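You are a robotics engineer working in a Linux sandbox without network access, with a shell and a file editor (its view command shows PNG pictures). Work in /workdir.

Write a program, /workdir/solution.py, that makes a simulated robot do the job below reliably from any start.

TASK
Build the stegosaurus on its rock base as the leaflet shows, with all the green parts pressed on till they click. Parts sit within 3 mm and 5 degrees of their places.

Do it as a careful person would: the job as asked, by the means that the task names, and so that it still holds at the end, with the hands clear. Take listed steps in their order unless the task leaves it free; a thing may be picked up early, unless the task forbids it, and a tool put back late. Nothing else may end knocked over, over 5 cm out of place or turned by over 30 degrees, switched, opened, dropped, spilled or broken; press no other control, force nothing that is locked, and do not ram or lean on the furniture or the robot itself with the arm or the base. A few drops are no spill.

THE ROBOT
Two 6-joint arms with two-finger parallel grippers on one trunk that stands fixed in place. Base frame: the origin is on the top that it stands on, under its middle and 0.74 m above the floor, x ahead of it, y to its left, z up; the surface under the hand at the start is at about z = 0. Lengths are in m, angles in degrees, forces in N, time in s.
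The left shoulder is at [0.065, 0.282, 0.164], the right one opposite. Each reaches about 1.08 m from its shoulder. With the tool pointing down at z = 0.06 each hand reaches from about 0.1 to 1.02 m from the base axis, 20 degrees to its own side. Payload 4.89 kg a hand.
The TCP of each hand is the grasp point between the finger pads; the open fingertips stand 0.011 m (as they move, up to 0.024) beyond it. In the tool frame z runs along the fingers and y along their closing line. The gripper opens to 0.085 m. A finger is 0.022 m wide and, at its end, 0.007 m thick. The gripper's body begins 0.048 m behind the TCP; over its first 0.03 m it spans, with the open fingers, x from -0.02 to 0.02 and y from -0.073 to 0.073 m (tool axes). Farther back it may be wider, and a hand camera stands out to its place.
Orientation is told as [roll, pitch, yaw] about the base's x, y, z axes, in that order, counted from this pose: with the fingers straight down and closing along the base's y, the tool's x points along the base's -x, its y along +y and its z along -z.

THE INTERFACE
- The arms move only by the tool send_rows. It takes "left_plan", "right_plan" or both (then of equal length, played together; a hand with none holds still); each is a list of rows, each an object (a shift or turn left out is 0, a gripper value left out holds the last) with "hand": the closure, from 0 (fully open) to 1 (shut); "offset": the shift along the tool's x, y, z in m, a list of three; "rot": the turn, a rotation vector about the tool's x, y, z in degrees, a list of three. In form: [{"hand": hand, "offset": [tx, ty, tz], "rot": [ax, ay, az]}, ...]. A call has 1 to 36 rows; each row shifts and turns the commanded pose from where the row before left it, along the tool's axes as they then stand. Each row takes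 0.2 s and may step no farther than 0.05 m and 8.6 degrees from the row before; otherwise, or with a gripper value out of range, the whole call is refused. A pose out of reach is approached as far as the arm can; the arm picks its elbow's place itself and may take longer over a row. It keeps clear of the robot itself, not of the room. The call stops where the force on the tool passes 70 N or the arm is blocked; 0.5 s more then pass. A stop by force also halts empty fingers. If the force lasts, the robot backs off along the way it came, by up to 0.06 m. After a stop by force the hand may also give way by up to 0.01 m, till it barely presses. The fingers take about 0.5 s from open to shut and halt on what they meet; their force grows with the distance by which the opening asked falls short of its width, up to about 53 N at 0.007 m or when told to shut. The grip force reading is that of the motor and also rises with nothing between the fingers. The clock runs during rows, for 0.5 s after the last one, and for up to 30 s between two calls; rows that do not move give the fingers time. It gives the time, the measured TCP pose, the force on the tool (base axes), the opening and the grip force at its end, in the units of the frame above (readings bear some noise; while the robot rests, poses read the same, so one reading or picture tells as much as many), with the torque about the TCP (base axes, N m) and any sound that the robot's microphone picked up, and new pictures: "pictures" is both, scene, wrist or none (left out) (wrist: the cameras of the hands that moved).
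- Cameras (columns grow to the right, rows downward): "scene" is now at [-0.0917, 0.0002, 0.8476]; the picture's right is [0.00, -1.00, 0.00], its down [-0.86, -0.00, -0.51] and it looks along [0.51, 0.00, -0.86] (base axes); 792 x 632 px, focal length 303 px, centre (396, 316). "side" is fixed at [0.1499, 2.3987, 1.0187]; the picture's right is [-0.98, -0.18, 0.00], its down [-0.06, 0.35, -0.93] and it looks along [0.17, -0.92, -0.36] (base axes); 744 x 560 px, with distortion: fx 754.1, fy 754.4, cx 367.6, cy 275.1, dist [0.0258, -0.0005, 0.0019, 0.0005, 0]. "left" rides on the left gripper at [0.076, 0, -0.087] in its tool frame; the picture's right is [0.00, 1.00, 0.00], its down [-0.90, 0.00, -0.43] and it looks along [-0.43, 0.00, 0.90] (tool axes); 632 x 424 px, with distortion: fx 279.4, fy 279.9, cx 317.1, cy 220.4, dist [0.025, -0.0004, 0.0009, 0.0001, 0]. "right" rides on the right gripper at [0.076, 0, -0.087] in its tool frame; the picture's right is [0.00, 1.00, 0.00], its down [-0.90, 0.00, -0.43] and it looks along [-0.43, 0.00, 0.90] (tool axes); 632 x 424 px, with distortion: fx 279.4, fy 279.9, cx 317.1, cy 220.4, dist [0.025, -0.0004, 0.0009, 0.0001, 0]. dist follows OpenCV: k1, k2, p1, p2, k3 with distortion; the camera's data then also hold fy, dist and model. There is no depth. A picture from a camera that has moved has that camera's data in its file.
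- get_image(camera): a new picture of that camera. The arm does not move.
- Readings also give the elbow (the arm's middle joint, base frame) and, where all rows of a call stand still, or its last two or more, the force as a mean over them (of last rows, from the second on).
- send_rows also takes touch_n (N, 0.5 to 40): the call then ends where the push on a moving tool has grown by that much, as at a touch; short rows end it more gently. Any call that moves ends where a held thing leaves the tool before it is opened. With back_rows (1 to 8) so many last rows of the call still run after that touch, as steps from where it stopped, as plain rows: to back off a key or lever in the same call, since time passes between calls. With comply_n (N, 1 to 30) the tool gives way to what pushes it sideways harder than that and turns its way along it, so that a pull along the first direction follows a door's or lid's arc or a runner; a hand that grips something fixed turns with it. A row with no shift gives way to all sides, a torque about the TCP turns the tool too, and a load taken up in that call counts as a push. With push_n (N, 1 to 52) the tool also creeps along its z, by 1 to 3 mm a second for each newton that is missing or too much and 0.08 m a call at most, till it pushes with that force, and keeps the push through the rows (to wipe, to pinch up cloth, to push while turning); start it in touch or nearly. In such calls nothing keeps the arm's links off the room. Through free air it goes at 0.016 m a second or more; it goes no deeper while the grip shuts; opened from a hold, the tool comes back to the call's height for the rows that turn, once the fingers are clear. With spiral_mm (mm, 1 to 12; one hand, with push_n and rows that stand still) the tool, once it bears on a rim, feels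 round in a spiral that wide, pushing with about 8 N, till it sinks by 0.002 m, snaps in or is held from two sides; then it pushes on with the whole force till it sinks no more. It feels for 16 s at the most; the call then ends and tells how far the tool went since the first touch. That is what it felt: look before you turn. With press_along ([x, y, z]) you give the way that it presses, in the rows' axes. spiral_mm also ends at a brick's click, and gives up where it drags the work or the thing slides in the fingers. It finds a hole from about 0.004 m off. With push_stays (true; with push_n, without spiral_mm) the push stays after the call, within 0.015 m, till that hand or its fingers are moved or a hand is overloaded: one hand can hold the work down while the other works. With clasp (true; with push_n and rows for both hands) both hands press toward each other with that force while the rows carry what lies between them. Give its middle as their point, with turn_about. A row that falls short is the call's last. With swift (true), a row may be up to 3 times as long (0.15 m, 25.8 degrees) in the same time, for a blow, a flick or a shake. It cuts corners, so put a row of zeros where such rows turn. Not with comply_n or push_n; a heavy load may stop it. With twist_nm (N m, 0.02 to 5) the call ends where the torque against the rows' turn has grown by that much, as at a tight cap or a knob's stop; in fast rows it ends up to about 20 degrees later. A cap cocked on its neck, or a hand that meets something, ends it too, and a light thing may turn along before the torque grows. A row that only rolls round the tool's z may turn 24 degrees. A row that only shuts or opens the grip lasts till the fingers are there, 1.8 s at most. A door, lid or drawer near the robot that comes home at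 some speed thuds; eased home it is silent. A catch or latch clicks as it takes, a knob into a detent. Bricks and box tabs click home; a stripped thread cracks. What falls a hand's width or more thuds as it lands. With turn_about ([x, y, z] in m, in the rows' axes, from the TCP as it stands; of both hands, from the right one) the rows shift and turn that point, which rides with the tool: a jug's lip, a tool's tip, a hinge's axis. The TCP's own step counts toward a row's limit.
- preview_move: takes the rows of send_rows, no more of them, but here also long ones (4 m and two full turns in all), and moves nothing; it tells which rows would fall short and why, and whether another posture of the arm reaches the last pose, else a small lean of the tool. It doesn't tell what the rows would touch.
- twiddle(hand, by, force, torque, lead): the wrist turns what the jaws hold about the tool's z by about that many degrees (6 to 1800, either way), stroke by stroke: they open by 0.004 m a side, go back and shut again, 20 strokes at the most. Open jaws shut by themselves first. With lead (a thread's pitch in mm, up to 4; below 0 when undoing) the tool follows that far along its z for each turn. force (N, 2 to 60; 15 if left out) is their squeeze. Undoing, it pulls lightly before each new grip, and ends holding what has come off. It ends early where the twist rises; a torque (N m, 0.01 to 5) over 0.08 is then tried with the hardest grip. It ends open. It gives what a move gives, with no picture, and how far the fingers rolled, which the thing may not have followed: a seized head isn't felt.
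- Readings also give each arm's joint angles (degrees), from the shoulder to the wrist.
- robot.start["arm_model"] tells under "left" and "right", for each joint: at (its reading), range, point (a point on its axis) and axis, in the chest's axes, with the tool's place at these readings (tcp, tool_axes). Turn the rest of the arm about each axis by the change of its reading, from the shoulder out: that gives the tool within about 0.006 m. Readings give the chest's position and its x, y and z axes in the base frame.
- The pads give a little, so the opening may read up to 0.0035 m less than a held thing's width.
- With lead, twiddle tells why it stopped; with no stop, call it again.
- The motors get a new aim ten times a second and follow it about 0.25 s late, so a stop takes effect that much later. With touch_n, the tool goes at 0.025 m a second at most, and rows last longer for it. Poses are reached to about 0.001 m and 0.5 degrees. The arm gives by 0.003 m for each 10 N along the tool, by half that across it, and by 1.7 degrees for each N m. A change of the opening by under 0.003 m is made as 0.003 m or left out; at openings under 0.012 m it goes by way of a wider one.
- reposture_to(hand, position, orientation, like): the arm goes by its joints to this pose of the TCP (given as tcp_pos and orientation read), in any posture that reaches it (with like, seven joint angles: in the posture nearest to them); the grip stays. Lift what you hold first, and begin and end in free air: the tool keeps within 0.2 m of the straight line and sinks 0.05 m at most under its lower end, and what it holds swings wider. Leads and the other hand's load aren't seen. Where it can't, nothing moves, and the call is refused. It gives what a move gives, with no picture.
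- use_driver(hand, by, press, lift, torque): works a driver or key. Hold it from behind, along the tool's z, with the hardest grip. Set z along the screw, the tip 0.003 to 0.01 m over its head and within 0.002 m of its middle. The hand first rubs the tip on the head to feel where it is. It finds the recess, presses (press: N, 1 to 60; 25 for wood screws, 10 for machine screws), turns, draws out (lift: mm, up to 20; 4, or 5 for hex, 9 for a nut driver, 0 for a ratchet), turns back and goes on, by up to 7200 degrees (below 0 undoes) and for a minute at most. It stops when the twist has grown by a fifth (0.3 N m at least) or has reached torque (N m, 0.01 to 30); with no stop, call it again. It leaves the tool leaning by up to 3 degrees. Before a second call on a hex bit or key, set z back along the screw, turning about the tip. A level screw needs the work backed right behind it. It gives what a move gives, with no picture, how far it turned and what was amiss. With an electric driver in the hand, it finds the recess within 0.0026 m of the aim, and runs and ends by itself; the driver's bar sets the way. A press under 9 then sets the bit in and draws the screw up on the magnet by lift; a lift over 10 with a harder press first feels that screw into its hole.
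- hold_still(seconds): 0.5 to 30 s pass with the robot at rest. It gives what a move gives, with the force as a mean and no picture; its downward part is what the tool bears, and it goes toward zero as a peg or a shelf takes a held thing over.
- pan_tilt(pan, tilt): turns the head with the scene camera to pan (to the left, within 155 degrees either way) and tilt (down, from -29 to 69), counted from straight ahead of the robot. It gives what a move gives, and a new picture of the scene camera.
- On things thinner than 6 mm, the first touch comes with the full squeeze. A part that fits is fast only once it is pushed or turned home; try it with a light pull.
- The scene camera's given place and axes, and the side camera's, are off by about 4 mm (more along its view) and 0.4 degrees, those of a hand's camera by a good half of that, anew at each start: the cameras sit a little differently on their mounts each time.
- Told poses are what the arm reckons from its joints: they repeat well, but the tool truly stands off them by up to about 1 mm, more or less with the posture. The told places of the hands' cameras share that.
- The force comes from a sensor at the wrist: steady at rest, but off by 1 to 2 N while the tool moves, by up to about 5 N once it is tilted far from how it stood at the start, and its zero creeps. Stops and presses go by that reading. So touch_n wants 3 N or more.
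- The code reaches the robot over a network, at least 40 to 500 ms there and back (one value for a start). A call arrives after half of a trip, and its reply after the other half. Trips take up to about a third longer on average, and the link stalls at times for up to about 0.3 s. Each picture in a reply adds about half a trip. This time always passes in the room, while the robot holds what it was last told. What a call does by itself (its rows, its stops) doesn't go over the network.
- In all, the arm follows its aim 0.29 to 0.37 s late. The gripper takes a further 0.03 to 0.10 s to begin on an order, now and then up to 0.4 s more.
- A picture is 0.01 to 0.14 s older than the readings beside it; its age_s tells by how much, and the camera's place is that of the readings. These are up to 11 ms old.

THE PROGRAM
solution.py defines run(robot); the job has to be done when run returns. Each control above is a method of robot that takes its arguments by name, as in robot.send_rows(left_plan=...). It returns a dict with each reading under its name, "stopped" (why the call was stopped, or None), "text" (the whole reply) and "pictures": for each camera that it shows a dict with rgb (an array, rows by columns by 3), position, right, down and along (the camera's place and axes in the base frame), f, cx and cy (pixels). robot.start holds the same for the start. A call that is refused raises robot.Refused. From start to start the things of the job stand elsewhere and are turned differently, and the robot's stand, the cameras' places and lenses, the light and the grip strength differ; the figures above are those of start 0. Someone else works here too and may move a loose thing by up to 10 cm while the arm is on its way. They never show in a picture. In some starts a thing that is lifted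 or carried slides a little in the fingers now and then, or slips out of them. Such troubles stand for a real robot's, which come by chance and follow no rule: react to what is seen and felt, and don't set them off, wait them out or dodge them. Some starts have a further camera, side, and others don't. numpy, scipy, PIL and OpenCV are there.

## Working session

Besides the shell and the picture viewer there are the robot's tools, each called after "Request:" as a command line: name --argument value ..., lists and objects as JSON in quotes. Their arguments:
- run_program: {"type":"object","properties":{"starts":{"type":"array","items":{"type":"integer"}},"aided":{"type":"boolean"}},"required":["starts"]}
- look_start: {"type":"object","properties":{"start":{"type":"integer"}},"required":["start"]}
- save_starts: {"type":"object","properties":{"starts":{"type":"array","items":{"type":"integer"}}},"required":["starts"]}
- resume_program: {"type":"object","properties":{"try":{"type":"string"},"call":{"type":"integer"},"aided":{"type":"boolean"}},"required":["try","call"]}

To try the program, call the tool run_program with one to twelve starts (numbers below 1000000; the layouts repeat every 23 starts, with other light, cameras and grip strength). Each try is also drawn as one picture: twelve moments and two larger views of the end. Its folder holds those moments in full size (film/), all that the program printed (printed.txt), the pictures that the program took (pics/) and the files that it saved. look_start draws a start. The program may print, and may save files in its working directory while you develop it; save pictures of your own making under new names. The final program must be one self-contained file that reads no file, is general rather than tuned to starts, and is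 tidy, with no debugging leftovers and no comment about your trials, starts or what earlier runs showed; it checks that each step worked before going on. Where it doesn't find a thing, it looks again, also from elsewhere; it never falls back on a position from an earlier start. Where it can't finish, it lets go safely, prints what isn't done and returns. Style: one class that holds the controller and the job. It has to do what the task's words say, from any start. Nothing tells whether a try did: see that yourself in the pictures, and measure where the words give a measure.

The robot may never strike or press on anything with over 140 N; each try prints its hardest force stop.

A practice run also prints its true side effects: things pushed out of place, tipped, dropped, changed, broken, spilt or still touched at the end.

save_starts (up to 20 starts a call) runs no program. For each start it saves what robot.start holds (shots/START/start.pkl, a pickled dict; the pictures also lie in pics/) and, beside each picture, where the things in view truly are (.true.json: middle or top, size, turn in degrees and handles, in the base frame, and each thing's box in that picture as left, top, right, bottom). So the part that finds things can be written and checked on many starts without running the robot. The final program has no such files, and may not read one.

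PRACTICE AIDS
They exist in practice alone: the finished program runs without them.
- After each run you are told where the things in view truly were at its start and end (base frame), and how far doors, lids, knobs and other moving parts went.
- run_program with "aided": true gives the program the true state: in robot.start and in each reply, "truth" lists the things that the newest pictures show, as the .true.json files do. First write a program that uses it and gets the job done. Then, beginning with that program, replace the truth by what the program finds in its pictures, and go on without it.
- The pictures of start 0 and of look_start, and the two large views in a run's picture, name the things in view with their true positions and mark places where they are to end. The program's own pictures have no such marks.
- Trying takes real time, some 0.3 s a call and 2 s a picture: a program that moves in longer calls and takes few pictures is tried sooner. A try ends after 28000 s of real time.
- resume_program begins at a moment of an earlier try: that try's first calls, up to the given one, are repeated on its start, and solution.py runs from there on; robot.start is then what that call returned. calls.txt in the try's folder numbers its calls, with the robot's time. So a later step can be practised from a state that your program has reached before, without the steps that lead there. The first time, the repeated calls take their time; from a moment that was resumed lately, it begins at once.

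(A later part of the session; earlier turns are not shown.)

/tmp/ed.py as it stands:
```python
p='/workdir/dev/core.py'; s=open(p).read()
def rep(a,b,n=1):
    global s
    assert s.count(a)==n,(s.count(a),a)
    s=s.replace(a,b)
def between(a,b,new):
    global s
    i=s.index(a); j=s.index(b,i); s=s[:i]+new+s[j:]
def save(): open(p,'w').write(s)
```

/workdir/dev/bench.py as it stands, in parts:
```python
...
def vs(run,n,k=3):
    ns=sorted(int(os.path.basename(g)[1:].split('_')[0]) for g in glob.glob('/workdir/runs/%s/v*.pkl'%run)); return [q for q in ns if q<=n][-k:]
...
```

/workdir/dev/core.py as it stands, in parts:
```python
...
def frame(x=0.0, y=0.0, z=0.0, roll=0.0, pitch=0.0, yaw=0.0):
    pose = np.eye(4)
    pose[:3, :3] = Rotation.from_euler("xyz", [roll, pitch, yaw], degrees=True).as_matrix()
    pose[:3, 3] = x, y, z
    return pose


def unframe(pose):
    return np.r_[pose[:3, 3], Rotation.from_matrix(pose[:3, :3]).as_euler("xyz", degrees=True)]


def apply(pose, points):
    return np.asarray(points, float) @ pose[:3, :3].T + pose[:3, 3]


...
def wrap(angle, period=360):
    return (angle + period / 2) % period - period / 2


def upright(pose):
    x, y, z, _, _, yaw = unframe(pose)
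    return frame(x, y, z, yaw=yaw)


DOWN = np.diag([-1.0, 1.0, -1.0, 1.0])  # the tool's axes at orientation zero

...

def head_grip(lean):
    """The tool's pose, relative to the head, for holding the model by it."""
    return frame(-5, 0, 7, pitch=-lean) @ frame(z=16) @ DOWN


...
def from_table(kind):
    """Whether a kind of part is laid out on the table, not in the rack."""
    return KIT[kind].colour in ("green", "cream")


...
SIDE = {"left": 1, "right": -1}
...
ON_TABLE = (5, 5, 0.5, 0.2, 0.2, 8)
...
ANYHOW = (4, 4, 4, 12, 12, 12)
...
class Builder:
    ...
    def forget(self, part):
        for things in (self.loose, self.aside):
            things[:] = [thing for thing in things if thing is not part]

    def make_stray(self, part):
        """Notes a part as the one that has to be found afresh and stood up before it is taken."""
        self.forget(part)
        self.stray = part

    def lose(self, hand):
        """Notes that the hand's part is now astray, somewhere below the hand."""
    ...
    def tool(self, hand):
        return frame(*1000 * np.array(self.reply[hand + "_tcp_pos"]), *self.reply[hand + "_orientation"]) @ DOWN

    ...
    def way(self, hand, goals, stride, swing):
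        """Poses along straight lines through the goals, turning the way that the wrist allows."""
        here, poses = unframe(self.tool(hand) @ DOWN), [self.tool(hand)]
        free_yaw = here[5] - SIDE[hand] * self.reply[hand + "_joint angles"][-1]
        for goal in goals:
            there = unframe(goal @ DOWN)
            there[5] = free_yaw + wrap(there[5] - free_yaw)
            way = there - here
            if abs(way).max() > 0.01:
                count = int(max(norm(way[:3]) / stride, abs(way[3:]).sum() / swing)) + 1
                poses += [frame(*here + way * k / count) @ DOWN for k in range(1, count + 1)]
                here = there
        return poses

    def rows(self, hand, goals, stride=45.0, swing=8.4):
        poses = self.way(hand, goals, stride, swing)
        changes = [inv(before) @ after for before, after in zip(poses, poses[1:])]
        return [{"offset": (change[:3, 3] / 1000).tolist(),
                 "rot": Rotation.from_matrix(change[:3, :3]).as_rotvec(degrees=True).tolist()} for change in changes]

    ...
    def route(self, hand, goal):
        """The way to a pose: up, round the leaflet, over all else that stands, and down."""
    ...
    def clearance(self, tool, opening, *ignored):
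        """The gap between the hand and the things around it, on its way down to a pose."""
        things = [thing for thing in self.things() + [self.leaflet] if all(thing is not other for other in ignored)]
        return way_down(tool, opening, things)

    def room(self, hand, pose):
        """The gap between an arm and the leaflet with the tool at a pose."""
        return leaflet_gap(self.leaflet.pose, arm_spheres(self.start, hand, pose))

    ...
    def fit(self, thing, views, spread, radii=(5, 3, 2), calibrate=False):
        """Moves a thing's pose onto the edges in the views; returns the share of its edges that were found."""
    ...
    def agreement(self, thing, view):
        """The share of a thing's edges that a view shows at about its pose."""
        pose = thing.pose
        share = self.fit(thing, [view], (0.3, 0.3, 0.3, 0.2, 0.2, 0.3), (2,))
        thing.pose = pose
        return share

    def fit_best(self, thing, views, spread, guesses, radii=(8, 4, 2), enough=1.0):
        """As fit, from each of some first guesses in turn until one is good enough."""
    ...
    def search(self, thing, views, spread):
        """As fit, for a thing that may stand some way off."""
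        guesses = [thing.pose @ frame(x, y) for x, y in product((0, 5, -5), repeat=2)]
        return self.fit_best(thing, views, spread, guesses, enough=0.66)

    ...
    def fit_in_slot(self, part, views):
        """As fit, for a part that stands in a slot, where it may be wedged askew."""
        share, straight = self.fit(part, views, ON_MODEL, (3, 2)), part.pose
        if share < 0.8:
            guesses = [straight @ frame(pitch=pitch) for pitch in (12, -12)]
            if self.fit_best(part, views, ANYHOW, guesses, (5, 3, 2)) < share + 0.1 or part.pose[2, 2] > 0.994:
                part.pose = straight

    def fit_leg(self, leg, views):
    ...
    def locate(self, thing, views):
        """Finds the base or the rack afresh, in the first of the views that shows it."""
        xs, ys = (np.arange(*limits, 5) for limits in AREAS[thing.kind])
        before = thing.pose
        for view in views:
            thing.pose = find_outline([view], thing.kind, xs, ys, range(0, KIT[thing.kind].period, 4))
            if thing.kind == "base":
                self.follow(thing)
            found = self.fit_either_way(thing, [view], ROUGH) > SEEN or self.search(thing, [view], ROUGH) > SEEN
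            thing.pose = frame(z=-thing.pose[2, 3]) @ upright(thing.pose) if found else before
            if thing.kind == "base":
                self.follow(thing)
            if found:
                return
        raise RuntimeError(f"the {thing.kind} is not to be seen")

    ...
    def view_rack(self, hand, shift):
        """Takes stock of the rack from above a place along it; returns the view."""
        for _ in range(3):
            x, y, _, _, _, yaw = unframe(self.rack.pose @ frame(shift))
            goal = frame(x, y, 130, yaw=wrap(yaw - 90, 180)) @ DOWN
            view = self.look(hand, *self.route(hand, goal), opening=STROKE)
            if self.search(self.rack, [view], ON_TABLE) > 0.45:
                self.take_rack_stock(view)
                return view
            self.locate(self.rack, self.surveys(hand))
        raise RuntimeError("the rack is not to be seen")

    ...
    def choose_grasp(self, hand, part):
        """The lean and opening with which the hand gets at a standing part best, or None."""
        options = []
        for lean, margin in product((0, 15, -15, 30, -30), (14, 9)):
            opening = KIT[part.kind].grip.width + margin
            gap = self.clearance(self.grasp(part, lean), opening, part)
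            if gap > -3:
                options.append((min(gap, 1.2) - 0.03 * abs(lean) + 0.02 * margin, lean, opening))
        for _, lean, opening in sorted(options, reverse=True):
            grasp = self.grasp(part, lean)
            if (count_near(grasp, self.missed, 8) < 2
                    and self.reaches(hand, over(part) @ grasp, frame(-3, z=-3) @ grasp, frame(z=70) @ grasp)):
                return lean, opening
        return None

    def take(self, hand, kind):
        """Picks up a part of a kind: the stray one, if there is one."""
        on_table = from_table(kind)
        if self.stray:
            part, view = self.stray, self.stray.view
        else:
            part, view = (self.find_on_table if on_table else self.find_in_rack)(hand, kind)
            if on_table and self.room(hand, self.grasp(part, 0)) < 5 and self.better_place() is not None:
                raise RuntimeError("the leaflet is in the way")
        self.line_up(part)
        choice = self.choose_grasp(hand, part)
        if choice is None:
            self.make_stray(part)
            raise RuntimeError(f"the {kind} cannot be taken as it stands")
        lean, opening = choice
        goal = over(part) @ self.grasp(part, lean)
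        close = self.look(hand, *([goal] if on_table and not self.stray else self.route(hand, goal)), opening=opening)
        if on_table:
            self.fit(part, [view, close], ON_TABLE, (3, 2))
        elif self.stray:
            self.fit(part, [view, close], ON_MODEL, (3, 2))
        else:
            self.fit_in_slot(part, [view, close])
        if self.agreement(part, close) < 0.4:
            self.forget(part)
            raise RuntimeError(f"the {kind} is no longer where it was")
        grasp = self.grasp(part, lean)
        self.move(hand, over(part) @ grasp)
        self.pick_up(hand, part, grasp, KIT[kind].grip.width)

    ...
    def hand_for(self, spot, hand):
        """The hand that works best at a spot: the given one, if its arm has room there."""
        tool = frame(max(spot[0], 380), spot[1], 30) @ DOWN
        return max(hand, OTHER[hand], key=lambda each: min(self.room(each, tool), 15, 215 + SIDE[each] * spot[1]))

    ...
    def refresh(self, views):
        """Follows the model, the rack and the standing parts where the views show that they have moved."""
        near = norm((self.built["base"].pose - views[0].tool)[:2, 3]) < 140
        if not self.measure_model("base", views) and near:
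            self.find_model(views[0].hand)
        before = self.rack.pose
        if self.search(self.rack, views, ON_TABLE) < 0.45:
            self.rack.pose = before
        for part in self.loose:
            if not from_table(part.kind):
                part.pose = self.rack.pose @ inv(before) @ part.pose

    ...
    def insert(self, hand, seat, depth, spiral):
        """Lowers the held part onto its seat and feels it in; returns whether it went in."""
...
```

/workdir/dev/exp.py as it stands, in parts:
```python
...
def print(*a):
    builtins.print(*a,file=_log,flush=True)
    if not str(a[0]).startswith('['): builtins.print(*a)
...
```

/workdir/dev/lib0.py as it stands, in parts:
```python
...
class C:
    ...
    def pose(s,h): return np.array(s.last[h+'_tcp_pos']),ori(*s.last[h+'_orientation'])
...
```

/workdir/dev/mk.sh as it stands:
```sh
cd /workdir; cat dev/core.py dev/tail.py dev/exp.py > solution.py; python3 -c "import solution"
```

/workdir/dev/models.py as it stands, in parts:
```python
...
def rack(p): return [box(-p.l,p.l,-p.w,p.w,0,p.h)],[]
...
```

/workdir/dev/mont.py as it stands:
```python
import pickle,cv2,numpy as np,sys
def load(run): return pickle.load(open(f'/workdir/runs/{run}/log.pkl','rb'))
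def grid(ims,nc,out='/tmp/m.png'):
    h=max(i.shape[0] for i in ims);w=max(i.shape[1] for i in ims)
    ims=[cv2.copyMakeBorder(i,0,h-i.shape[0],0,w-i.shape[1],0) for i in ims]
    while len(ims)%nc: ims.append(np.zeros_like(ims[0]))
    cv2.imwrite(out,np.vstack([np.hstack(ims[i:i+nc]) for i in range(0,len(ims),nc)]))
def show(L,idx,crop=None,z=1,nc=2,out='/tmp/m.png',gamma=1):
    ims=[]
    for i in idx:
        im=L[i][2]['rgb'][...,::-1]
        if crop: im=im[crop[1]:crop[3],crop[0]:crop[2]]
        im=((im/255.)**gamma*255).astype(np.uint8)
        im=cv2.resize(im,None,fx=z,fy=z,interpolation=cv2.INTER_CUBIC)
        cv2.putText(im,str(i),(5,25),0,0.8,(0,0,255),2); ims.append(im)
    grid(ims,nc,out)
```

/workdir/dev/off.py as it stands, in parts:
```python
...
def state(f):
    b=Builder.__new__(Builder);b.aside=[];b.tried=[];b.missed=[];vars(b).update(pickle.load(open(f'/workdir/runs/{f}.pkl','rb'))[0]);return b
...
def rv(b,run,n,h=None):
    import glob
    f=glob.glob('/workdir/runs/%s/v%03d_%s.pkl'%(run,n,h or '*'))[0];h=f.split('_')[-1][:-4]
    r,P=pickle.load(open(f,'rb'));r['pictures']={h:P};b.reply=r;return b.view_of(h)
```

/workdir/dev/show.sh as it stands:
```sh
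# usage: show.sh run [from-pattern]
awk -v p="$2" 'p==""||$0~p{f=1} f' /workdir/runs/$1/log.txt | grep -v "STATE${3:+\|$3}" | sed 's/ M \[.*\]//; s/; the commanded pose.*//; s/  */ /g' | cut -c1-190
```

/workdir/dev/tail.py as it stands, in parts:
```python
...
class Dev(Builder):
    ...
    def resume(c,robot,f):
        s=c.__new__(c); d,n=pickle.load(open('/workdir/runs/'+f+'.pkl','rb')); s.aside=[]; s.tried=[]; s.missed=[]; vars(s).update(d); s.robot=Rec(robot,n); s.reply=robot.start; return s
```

```bash
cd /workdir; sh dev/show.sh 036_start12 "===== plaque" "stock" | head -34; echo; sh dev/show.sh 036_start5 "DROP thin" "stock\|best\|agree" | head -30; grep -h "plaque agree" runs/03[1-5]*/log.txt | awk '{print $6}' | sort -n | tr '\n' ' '
```

```text
[43 97] ===== plaque
[45 104] best rack 0.68 [544.46 248.69 -1.33 0.1 0.07 107.68] d [ 2.31 -2.63 -1.33 0.1 0.07 -0.09]
[46 104] grasp (0, 19) gap 4.6
[48 109] fit plaque 0.30 [603.23 161.93 3.29 0.01 -0.35 108.47] d [-0.38 0.14 0.2 -0.01 -0.09 0.26] 
[48 109] best plaque 0.70 [602.01 160.22 6.24 -0.03 -1.5 108.79] d [-1.22 1.69 2.95 -0.04 -1.16 0.32]
[48 109] fit plaque agree 0.13 [603.23 161.87 3.32 -0. -0.36 108.56] d [-0.06 0.02 0.03 -0.01 -0.02 0.09] 
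plaque, attempt 1: the plaque is no longer where it was
[58 124] best rack 0.72 [544.72 249.16 -1.97 0.06 0.01 107.83] d [ 0.37 -0.39 -0.64 -0.04 -0.05 0.14]
[59 124] grasp (0, 19) gap 4.6
[61 129] fit plaque 0.31 [603.64 162.1 2.57 -0.12 -0.53 107.92] d [-0.28 0.09 0.13 0.04 -0.01 0.03] 
[61 129] best plaque 0.68 [602.13 160.5 6.37 -0.7 -2.38 108.93] d [-1.02 1.92 3.82 -0.57 -1.85 1.01]
[61 129] fit plaque agree 0.08 [603.68 162.12 2.6 -0.11 -0.54 107.89] d [ 0.01 -0.04 0.03 0.01 -0.01 -0.03] 
plaque, attempt 2: the plaque is no longer where it was
[71 144] best rack 0.70 [544.7 249.14 -1.82 0.06 -0. 107.86] d [-0.02 0.03 0.15 -0. -0.02 0.03]
[72 144] grasp (0, 19) gap 4.6
[74 150] fit plaque 0.31 [603.93 162.4 2.48 0.11 -0.5 108.13] d [-0.47 -0.02 -0.05 0.02 -0.07 0.27] 
[74 150] best plaque 0.68 [602.42 160.93 6.44 -0.88 -2.96 109.35] d [-0.89 1.9 3.96 -0.97 -2.45 1.22]
[74 150] fit plaque agree 0.07 [603.95 162.39 2.51 0.11 -0.51 108.16] d [-0.01 -0.02 0.02 0. -0.01 0.03] 
plaque, attempt 3: the plaque is no longer where it was
[84 163] best rack 0.72 [544.75 249.18 -2.2 0.05 0.03 107.7 ] d [ 0.02 -0.06 -0.37 -0. 0.03 -0.15]
[85 163] grasp (0, 19) gap 4.7
[87 169] fit plaque 0.32 [603.77 162.03 2.42 0.2 -0.27 108.01] d [-0.52 0.09 0.14 0.03 -0.04 0.24] 
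[87 169] best plaque 0.73 [602.01 160.17 6.02 0.64 -1.74 108.69] d [-1.21 2.25 3.6 0.44 -1.47 0.68]
[87 169] fit plaque agree 0.10 [603.82 162.05 2.44 0.21 -0.27 108.02] d [ 0.01 -0.06 0.02 0.01 -0. 0.02] 
plaque, attempt 4: the plaque is no longer where it was
[97 183] best rack 0.71 [544.94 249.09 -1.92 0.06 -0.15 107.89] d [-0.14 -0.16 0.27 0.01 -0.18 0.18]
[98 183] grasp (0, 19) gap 4.6
[100 188] fit plaque 0.31 [603.93 162.47 2.31 -0.13 -0.67 108.22] d [-0.14 0.1 0.14 0.03 -0.03 0.12] 
[100 188] best plaque 0.58 [602.65 160.91 6.17 -1.4 -2.33 109. ] d [-1.04 1.69 3.87 -1.26 -1.66 0.78]
[100 188] fit plaque agree 0.08 [603.96 162.55 2.35 -0.12 -0.67 108.22] d [ 0.07 -0.06 0.04 0.01 0.01 -0. ] 
plaque, attempt 5: the plaque is no longer where it was
[110 202] best rack 0.72 [544.62 249.13 -1.71 -0.04 0.03 107.72] d [ 0.14 0.29 0.21 -0.1 0.19 -0.16]
[111 202] grasp (0, 19) gap 4.6
[113 207] fit plaque 0.36 [604.1 162.18 2.46 0.05 -0.45 108.22] d [-0.53 -0.23 -0.37 0.01 -0.02 0.04] 

[95 200] DROP thin leg [ 482.57 -113.79 92.89]
first front leg, attempt 1: forced drop
[102 210] STANDUP
[109 224] STRAY thin leg [ 482.57 -113.79 92.89] 0.83 [ 515.54 -153.29 30.55 -177.68 -49.27 -63.1 ] right mid [ 523.68 -167.42 16.53]
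[112 232] SHOVE right [ 555.93 -165.46 30.02 18.25 17.39 2.81] [ 494.85 -187.69 30.02 18.25 17.39 2.81]
[117 245] set [ 454.71 -175.23 30.55 -177.68 -49.27 -63.1 ]
[124 260] STRAY thin leg [ 462.85 -189.36 16.53] 0.79 [ 462.56 -150.21 11. 109.68 89.98 25.87] right mid [ 464.88 -171.58 10.99]
[127 268] PINCH right [ 462.56 -150.21 11. 109.68 89.98 25.87] tool [ 465.75 -179.67 25.83 0.03 45. -83.79] 17 hold [-14.83 0. 29.63 0. -45.01 -0. ]
[131 278] closed right w 17 open 16.8 off [-0.14 0.32 -0.24 0.13 -0.1 0.29]
[132 280] SETDOWN right
[137 293] TEXT right stopped in row 11 (right hand): the force on the tool changed by as much as was asked
[138 295] push right 1 [-281.8 279.2 -6.17 0.1 -0.1 -27.87] F [2.9, 1.8, 1.0] open 16.8
[140 298] set [ 409.84 -420.44 0.13 0.1 -0.1 90.11]
first front leg, attempt 2: the stray thin leg is not to be seen
[203 386] grasp (0, 31) gap 1.9
[204 389] fit thin leg 0.76 [ 630.94 -284.22 -0.62 0.09 -0.01 91.95] d [ 0.11 -0.18 -0.5 0.08 0. 1.07] 
[207 394] closed right w 22 open 21.6 off [ 0.1 -0.78 -0.75 -0.1 0.1 -0.05]
[211 400] fit thin leg held 0.80 [ -0.27 -0.25 45.15 -179.68 -0.04 89.89] d [-0.95 -0.12 0.47 0.32 -0.05 0.16] 
[214 409] push right 6 [-0.1 -0.87 0.79 -0.38 -0.06 -0.04] F [1.7, 0.2, 4.8] open 21.6
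[215 412] TEXT right heard: snap
[215 412] push right 26 [-0.3 -1.56 -0.11 -0.58 -0.16 -0.03] F [-3.3, -0.7, 26.2] open 21.6
[216 414] push right 1 [-0.29 -1.38 -0.11 -0.58 -0.06 -0.04] F [3.3, -0.5, 2.5] open 21.6
[219 419] fit thin leg 0.79 [517.9 -95.33 13.71 -0.02 -0.08 118.11] d [-0.24 -0.98 -0.29 -0.02 -0.08 0.22] 
The stegosaurus is built.
real 345 s
0.56 0.57 0.58 0.59 0.62 0.62 0.63 0.64 0.65 0.65 0.67 0.67 0.67 0.68 0.69 0.69 0.70 0.70 0.70 0.71 0.71 0.73 0.73 0.73 0.73 0.74 0.74 0.75 0.75 0.76 0.77 0.77 0.77 0.79 0.79 0.81 0.83 0.83 0.83 0.83 0.83 0.83 0.84 0.84 0.84 0.85 0.85 0.85 0.85 0.85 0.86 0.86 0.86 0.87 0.87 0.87 0.87 0.88 0.89 0.89 0.89 0.89 0.89 0.90 0.90 0.90 0.91 0.91 0.91 0.91 0.91 0.92 0.92 0.92 0.92 0.92 0.92 0.92 0.92 0.92 0.93 0.93 0.93 0.94 0.94 0.94 0.95 0.96 0.97 0.97 0.98 
```

```bash
cd /workdir && sed -n 138,202p runs/036_start5/calls.txt | awk '{printf "%s:%s ",$1,$4}'; echo; ls runs/036_start5 | grep "^v1[4-9]" | tr '\n' ' '; cat > /tmp/t15.py <<'E'
import sys; sys.path.insert(0,'/workdir/dev')
from bench import *
run='036_start5'; b=state(run+'/stand_102'); v=rv(b,run,vs(run,150)[-1]); print(unframe(b.leaflet.pose),unframe(b.tool('right')@DOWN),b.reply['right_joint angles'],b.room('right',b.tool('right')))
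for z in (100,140,220,300):
    goals=[frame(410,-420,z,yaw=-y)@DOWN for y in range(90,-131,-55)]
    print(z,[round(b.clearance(g,85)) for g in goals],[round(b.room('right',g)) for g in goals])
print(b.hand_for((410,-420),'right'))
E
python3 /tmp/t15.py
```

```text
138:send_rows 139:send_rows 140:send_rows 141:preview_move 142:preview_move 143:preview_move 144:preview_move 145:preview_move 146:preview_move 147:preview_move 148:send_rows 149:preview_move 150:send_rows 151:preview_move 152:send_rows 153:preview_move 154:send_rows 155:preview_move 156:send_rows 157:preview_move 158:send_rows 159:preview_move 160:send_rows 161:preview_move 162:send_rows 163:preview_move 164:send_rows 165:preview_move 166:send_rows 167:preview_move 168:send_rows 169:preview_move 170:send_rows 171:preview_move 172:send_rows 173:preview_move 174:send_rows 175:preview_move 176:send_rows 177:preview_move 178:send_rows 179:preview_move 180:send_rows 181:preview_move 182:send_rows 183:preview_move 184:send_rows 185:preview_move 186:send_rows 187:preview_move 188:send_rows 189:preview_move 190:send_rows 191:preview_move 192:send_rows 193:send_rows 194:preview_move 195:send_rows 196:send_rows 197:preview_move 198:send_rows 199:preview_move 200:send_rows 201:preview_move 202:send_rows 
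v148_right.pkl v152_left.pkl v156_right.pkl v160_left.pkl v164_right.pkl v168_left.pkl v172_right.pkl v176_left.pkl v180_right.pkl v184_left.pkl v188_right.pkl v192_left.pkl [319.    0.    0.    0.    0.   83.5] [ 459.7 -239.3  319.6   -0.1   14.7   -0.2] [5.7, -1.6, 0.0, 93.0, 76.8, 88.6, 5.7] 77.16311728680077
100 [61, 51, 51, 59, 53] [47, 47, 47, 47, 47]
140 [93, 91, 91, 93, 91] [48, 48, 48, 48, 48]
220 [161, 166, 171, 157, 166] [50, 50, 50, 50, 50]
300 [183, 202, 209, 179, 244] [50, 50, 50, 50, 50]
right
```

```bash
cd /workdir && cat > dev/exp.py <<'E'
def run(robot):
    b=Dev.resume(robot,'036_start5/stand_102'); h='right'
    print(unframe(b.tool(h)@DOWN),b.reply['right_joint angles'])
    goals=[frame(410,-420,100,yaw=-y)@DOWN for y in range(90,-131,-55)]
    path=b.route(h,goals[0])+goals[1:]
    print([unframe(p@DOWN).round() for p in b.way(h,path,150,35)])
    print(robot.preview_move(right_plan=b.rows(h,path,150,35))['text'][-700:])
E
sh dev/mk.sh; rm -f log.txt
```

```text
(no output)
```

Request:
resume_program --try "036_start5" --call 140 --aided true

```text
start 5: the program ran to its end; ended at 299 s after 1 calls; force stops 0; side effects: none; picture: runs/037_start5/film.png
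truly, at the start (base frame, m): rock base middle [0.485, -0.06, 0.011], turned 118.0 degrees; model belly middle [0.541, -0.377, 0.016], turned 84.0 degrees; red back plate middle [0.564, 0.282, 0.03], turned 99.0 degrees; orange back plate middle [0.519, 0.174, 0.026], turned 99.0 degrees; orange back plate middle [0.497, 0.322, 0.026], turned 99.0 degrees; yellow back plate middle [0.571, 0.232, 0.023], turned 99.0 degrees; pink back plate middle [0.504, 0.273, 0.02], turned 99.0 degrees; yellow back plate middle [0.512, 0.223, 0.023], turned 99.0 degrees; pink back plate middle [0.556, 0.331, 0.02], turned 99.0 degrees; tail spike middle [0.489, 0.372, 0.024], turned 99.0 degrees; tail spike middle [0.549, 0.381, 0.024], turned 99.0 degrees; title plaque middle [0.579, 0.183, 0.018], turned 99.0 degrees; thin leg middle [0.631, -0.284, 0.022], turned 92.0 degrees; thin leg middle [0.605, -0.374, 0.022], turned 90.0 degrees; thick leg middle [0.643, -0.329, 0.022], turned 103.0 degrees; thick leg middle [0.65, -0.416, 0.022], turned 91.0 degrees
truly, at the end (base frame, m): rock base middle [0.485, -0.06, 0.011], turned 118.0 degrees; model belly middle [0.541, -0.377, 0.016], turned 84.0 degrees; red back plate middle [0.564, 0.282, 0.03], turned 99.0 degrees; orange back plate middle [0.519, 0.174, 0.026], turned 99.0 degrees; orange back plate middle [0.497, 0.322, 0.026], turned 99.0 degrees; yellow back plate middle [0.571, 0.232, 0.023], turned 99.0 degrees; pink back plate middle [0.504, 0.273, 0.02], turned 99.0 degrees; yellow back plate middle [0.512, 0.223, 0.023], turned 99.0 degrees; pink back plate middle [0.556, 0.331, 0.02], turned 99.0 degrees; tail spike middle [0.489, 0.372, 0.024], turned 99.0 degrees; tail spike middle [0.549, 0.381, 0.024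], turned 99.0 degrees; title plaque middle [0.524, -0.041, 0.019], turned 118.0 degrees; thin leg middle [0.631, -0.284, 0.022], turned 92.0 degrees; thin leg middle [0.409, -0.421, 0.022], turned 90.0 degrees; thick leg middle [0.643, -0.329, 0.022], turned 103.0 degrees; thick leg middle [0.65, -0.416, 0.022], turned 91.0 degrees
[ 409.8 -467.3   61.7    0.3  -45.2   89.6] [-51.0, 6.7, 0.0, 131.4, 100.2, 63.5, -150.0]
[array([ 410., -467.,   62.,    0.,  -45.,   90.]), array([ 410., -467.,   96.,    0.,  -45.,   90.]), array([ 410., -461.,   97.,    0.,  -39.,   64.]), array([ 410., -454.,   97.,    0.,  -32.,   38.]), array([ 410., -447.,   98.,    0.,  -26.,   13.]), array([ 410., -440.,   98.,    0.,  -19.,  -13.]), array([ 410., -434.,   99.,    0.,  -13.,  -39.]), array([ 410., -427.,   99.,    0.,   -6.,  -64.]), array([ 410., -420.,  100.,    0.,    0.,  -90.]), array([ 410., -420.,  100.,    0.,    0.,  -62.]), array([ 410., -420.,  100.,    0.,    0.,  -35.]), array([ 410., -420.,  100.,    0.,    0.,   -8.]), array([ 410., -420.,  100.,    0.,    0.,   20.]), array([ 410., -420.,  100.,    0.,    0.,   47.]), array([ 410., -420.,  100.,    0.,    0.,   75.]), array([ 410., -420.,  100.,    0.,    0.,   41.]), array([ 410., -420.,  100.,    0.,    0.,    7.]), array([ 410., -420.,  100.,    0.,    0.,  -27.]), array([ 410., -420.,  100.,    0.,    0.,  -61.]), array([ 410., -420.,  100.,    0.,    0.,  -94.]), array([ 410., -420.,  100.,    0.,    0., -128.]), array([ 410., -420.,  100.,    0.,    0., -162.]), array([ 410., -420.,  100.,    0.,    0.,  164.]), array([ 410., -420.,  100.,    0.,    0.,  130.])]
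right hand would fall short: row 23 (row 23: joint 6 at its end (1 is at the shoulder); short by 0.002 m and 31.0 degrees; another posture of the arm reaches the last pose)
```

```bash
cd /workdir && cat > /tmp/e7.py <<'E'
exec(open('/tmp/ed.py').read())
rep('''def head_grip(lean):''','''def wrist_turn(start, hand, pose):
    """About how far the last joint is turned with the tool at a pose, counted the way of the tool's yaw."""
    shoulder = 1000 * np.add(start["arm_model"][hand]["point"][0], start["chest position"])
    x, y, _ = apply(pose, (0, 0, -340)) - shoulder
    along, across, _ = np.cross((-y, x, 0), pose[:3, 2]) @ pose[:3, :3]
    return np.degrees(np.arctan2(across, along))


def head_grip(lean):''')
rep('''        free_yaw = here[5] - SIDE[hand] * self.reply[hand + "_joint angles"][-1]
        for goal in goals:
            there = unframe(goal @ DOWN)
            there[5] = free_yaw + wrap(there[5] - free_yaw)
''','''        joint = SIDE[hand] * self.reply[hand + "_joint angles"][-1]
        for goal in goals:
            turn = wrap(joint + wrist_turn(self.start, hand, goal) - wrist_turn(self.start, hand, poses[-1])) - joint
            joint += turn
            there = unframe(goal @ DOWN)
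            there[5] = here[5] + turn + wrap(there[5] - here[5] - turn)
''')
rep('''            if self.fit_best(part, views, ANYHOW, guesses, (5, 3, 2)) < share + 0.1 or part.pose[2, 2] > 0.994:
                part.pose = straight
''','''            gain = self.fit_best(part, views, ANYHOW, guesses, (5, 3, 2)) - share
            if gain < (0.1 if part.pose[2, 2] < 0.994 else 0.2):
                part.pose = straight
''')
rep('''DOWN = np.diag(''','''def on_table(pose):
    return frame(z=-pose[2, 3]) @ upright(pose)


DOWN = np.diag(''')
rep('''thing.pose = frame(z=-thing.pose[2, 3]) @ upright(thing.pose) if found else before''','''thing.pose = on_table(thing.pose) if found else before''')
rep('''            x, y, _, _, _, yaw = unframe(self.rack.pose @ frame(shift))
''','''            self.rack.pose = on_table(self.rack.pose)
            x, y, _, _, _, yaw = unframe(self.rack.pose @ frame(shift))
''')
rep('''        before = self.rack.pose
        if self.search(self.rack, views, ON_TABLE) < 0.45:
''','''        before, self.rack.pose = self.rack.pose, on_table(self.rack.pose)
        if self.search(self.rack, views, ON_TABLE) < 0.45:
''')
rep('''        on_table = from_table(kind)
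''','''        laid_out = from_table(kind)
''')
rep('''(self.find_on_table if on_table else''','''(self.find_on_table if laid_out else''')
rep('''            if on_table and self.room(''','''            if laid_out and self.room(''')
rep('''[goal] if on_table and not''','''[goal] if laid_out and not''')
rep('''        if on_table:
            self.fit(part''','''        if laid_out:
            self.fit(part''')
rep('''            self.forget(part)
            raise RuntimeError(f"the {kind} is no longer where it was")
        grasp = self.grasp(part, lean)
''','''            self.forget(part)
            self.missed.append(grasp)
            raise RuntimeError(f"the {kind} is no longer where it was")
''')
rep('''        if self.agreement(part, close) < 0.4:
''','''        grasp = self.grasp(part, lean)
        if self.agreement(part, close) < 0.4:
''')
save()
E
python3 /tmp/e7.py; cat > /tmp/t16.py <<'E'
import sys; sys.path.insert(0,'/workdir/dev')
from off import *
import glob
E=[]
for run in ('035_start30','035_start19','036_start5'):
    b=state(run+'/plaque')
    for f in glob.glob('/workdir/runs/%s/v*.pkl'%run):
        b.reply=pickle.load(open(f,'rb'))[0]
        for h in SIDE:
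            if h+'_joint angles' in b.reply: E.append((wrap(wrist_turn(b.start,h,b.tool(h))-SIDE[h]*b.reply[h+'_joint angles'][-1]),b.tool(h)[2,2],b.reply[h+'_joint angles'][-1]))
E=np.array(E); print(len(E),abs(E[:,0]).max(),abs(E[E[:,1]>-.9,0]).max(),(E[:,1]>-.9).sum(),abs(E[:,2]).max())
b.reply={'right_tcp_pos':[.4098,-.4673,.0617],'right_orientation':[.3,-45.2,89.6],'right_joint angles':[-150]}
print(wrist_turn(b.start,'right',b.tool('right')),[round(unframe(p@DOWN)[5]) for p in b.way('right',[frame(410,-420,100,yaw=-y)@DOWN for y in range(90,-131,-55)],150,35)])
E
python3 /tmp/t16.py; awk 'length>120{print FILENAME": "FNR}' dev/core.py
```

```text
1310 30.445837048227474 30.445837048227474 110 162.5
139.20613306418412 [90, 64, 38, 13, -13, -39, -64, -90, -62, -35, -7, 20, 48, 75, 102, 130]
```

```bash
cd /workdir; wc -l dev/core.py; grep -n "wrist_turn" -n dev/core.py; cat /tmp/t16.py
```

```text
1925 dev/core.py
255:def wrist_turn(start, hand, pose):
756:            turn = wrap(joint + wrist_turn(self.start, hand, goal) - wrist_turn(self.start, hand, poses[-1])) - joint
import sys; sys.path.insert(0,'/workdir/dev')
from off import *
import glob
E=[]
for run in ('035_start30','035_start19','036_start5'):
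    b=state(run+'/plaque')
    for f in glob.glob('/workdir/runs/%s/v*.pkl'%run):
        b.reply=pickle.load(open(f,'rb'))[0]
        for h in SIDE:
            if h+'_joint angles' in b.reply: E.append((wrap(wrist_turn(b.start,h,b.tool(h))-SIDE[h]*b.reply[h+'_joint angles'][-1]),b.tool(h)[2,2],b.reply[h+'_joint angles'][-1]))
E=np.array(E); print(len(E),abs(E[:,0]).max(),abs(E[E[:,1]>-.9,0]).max(),(E[:,1]>-.9).sum(),abs(E[:,2]).max())
b.reply={'right_tcp_pos':[.4098,-.4673,.0617],'right_orientation':[.3,-45.2,89.6],'right_joint angles':[-150]}
print(wrist_turn(b.start,'right',b.tool('right')),[round(unframe(p@DOWN)[5]) for p in b.way('right',[frame(410,-420,100,yaw=-y)@DOWN for y in range(90,-131,-55)],150,35)])
```

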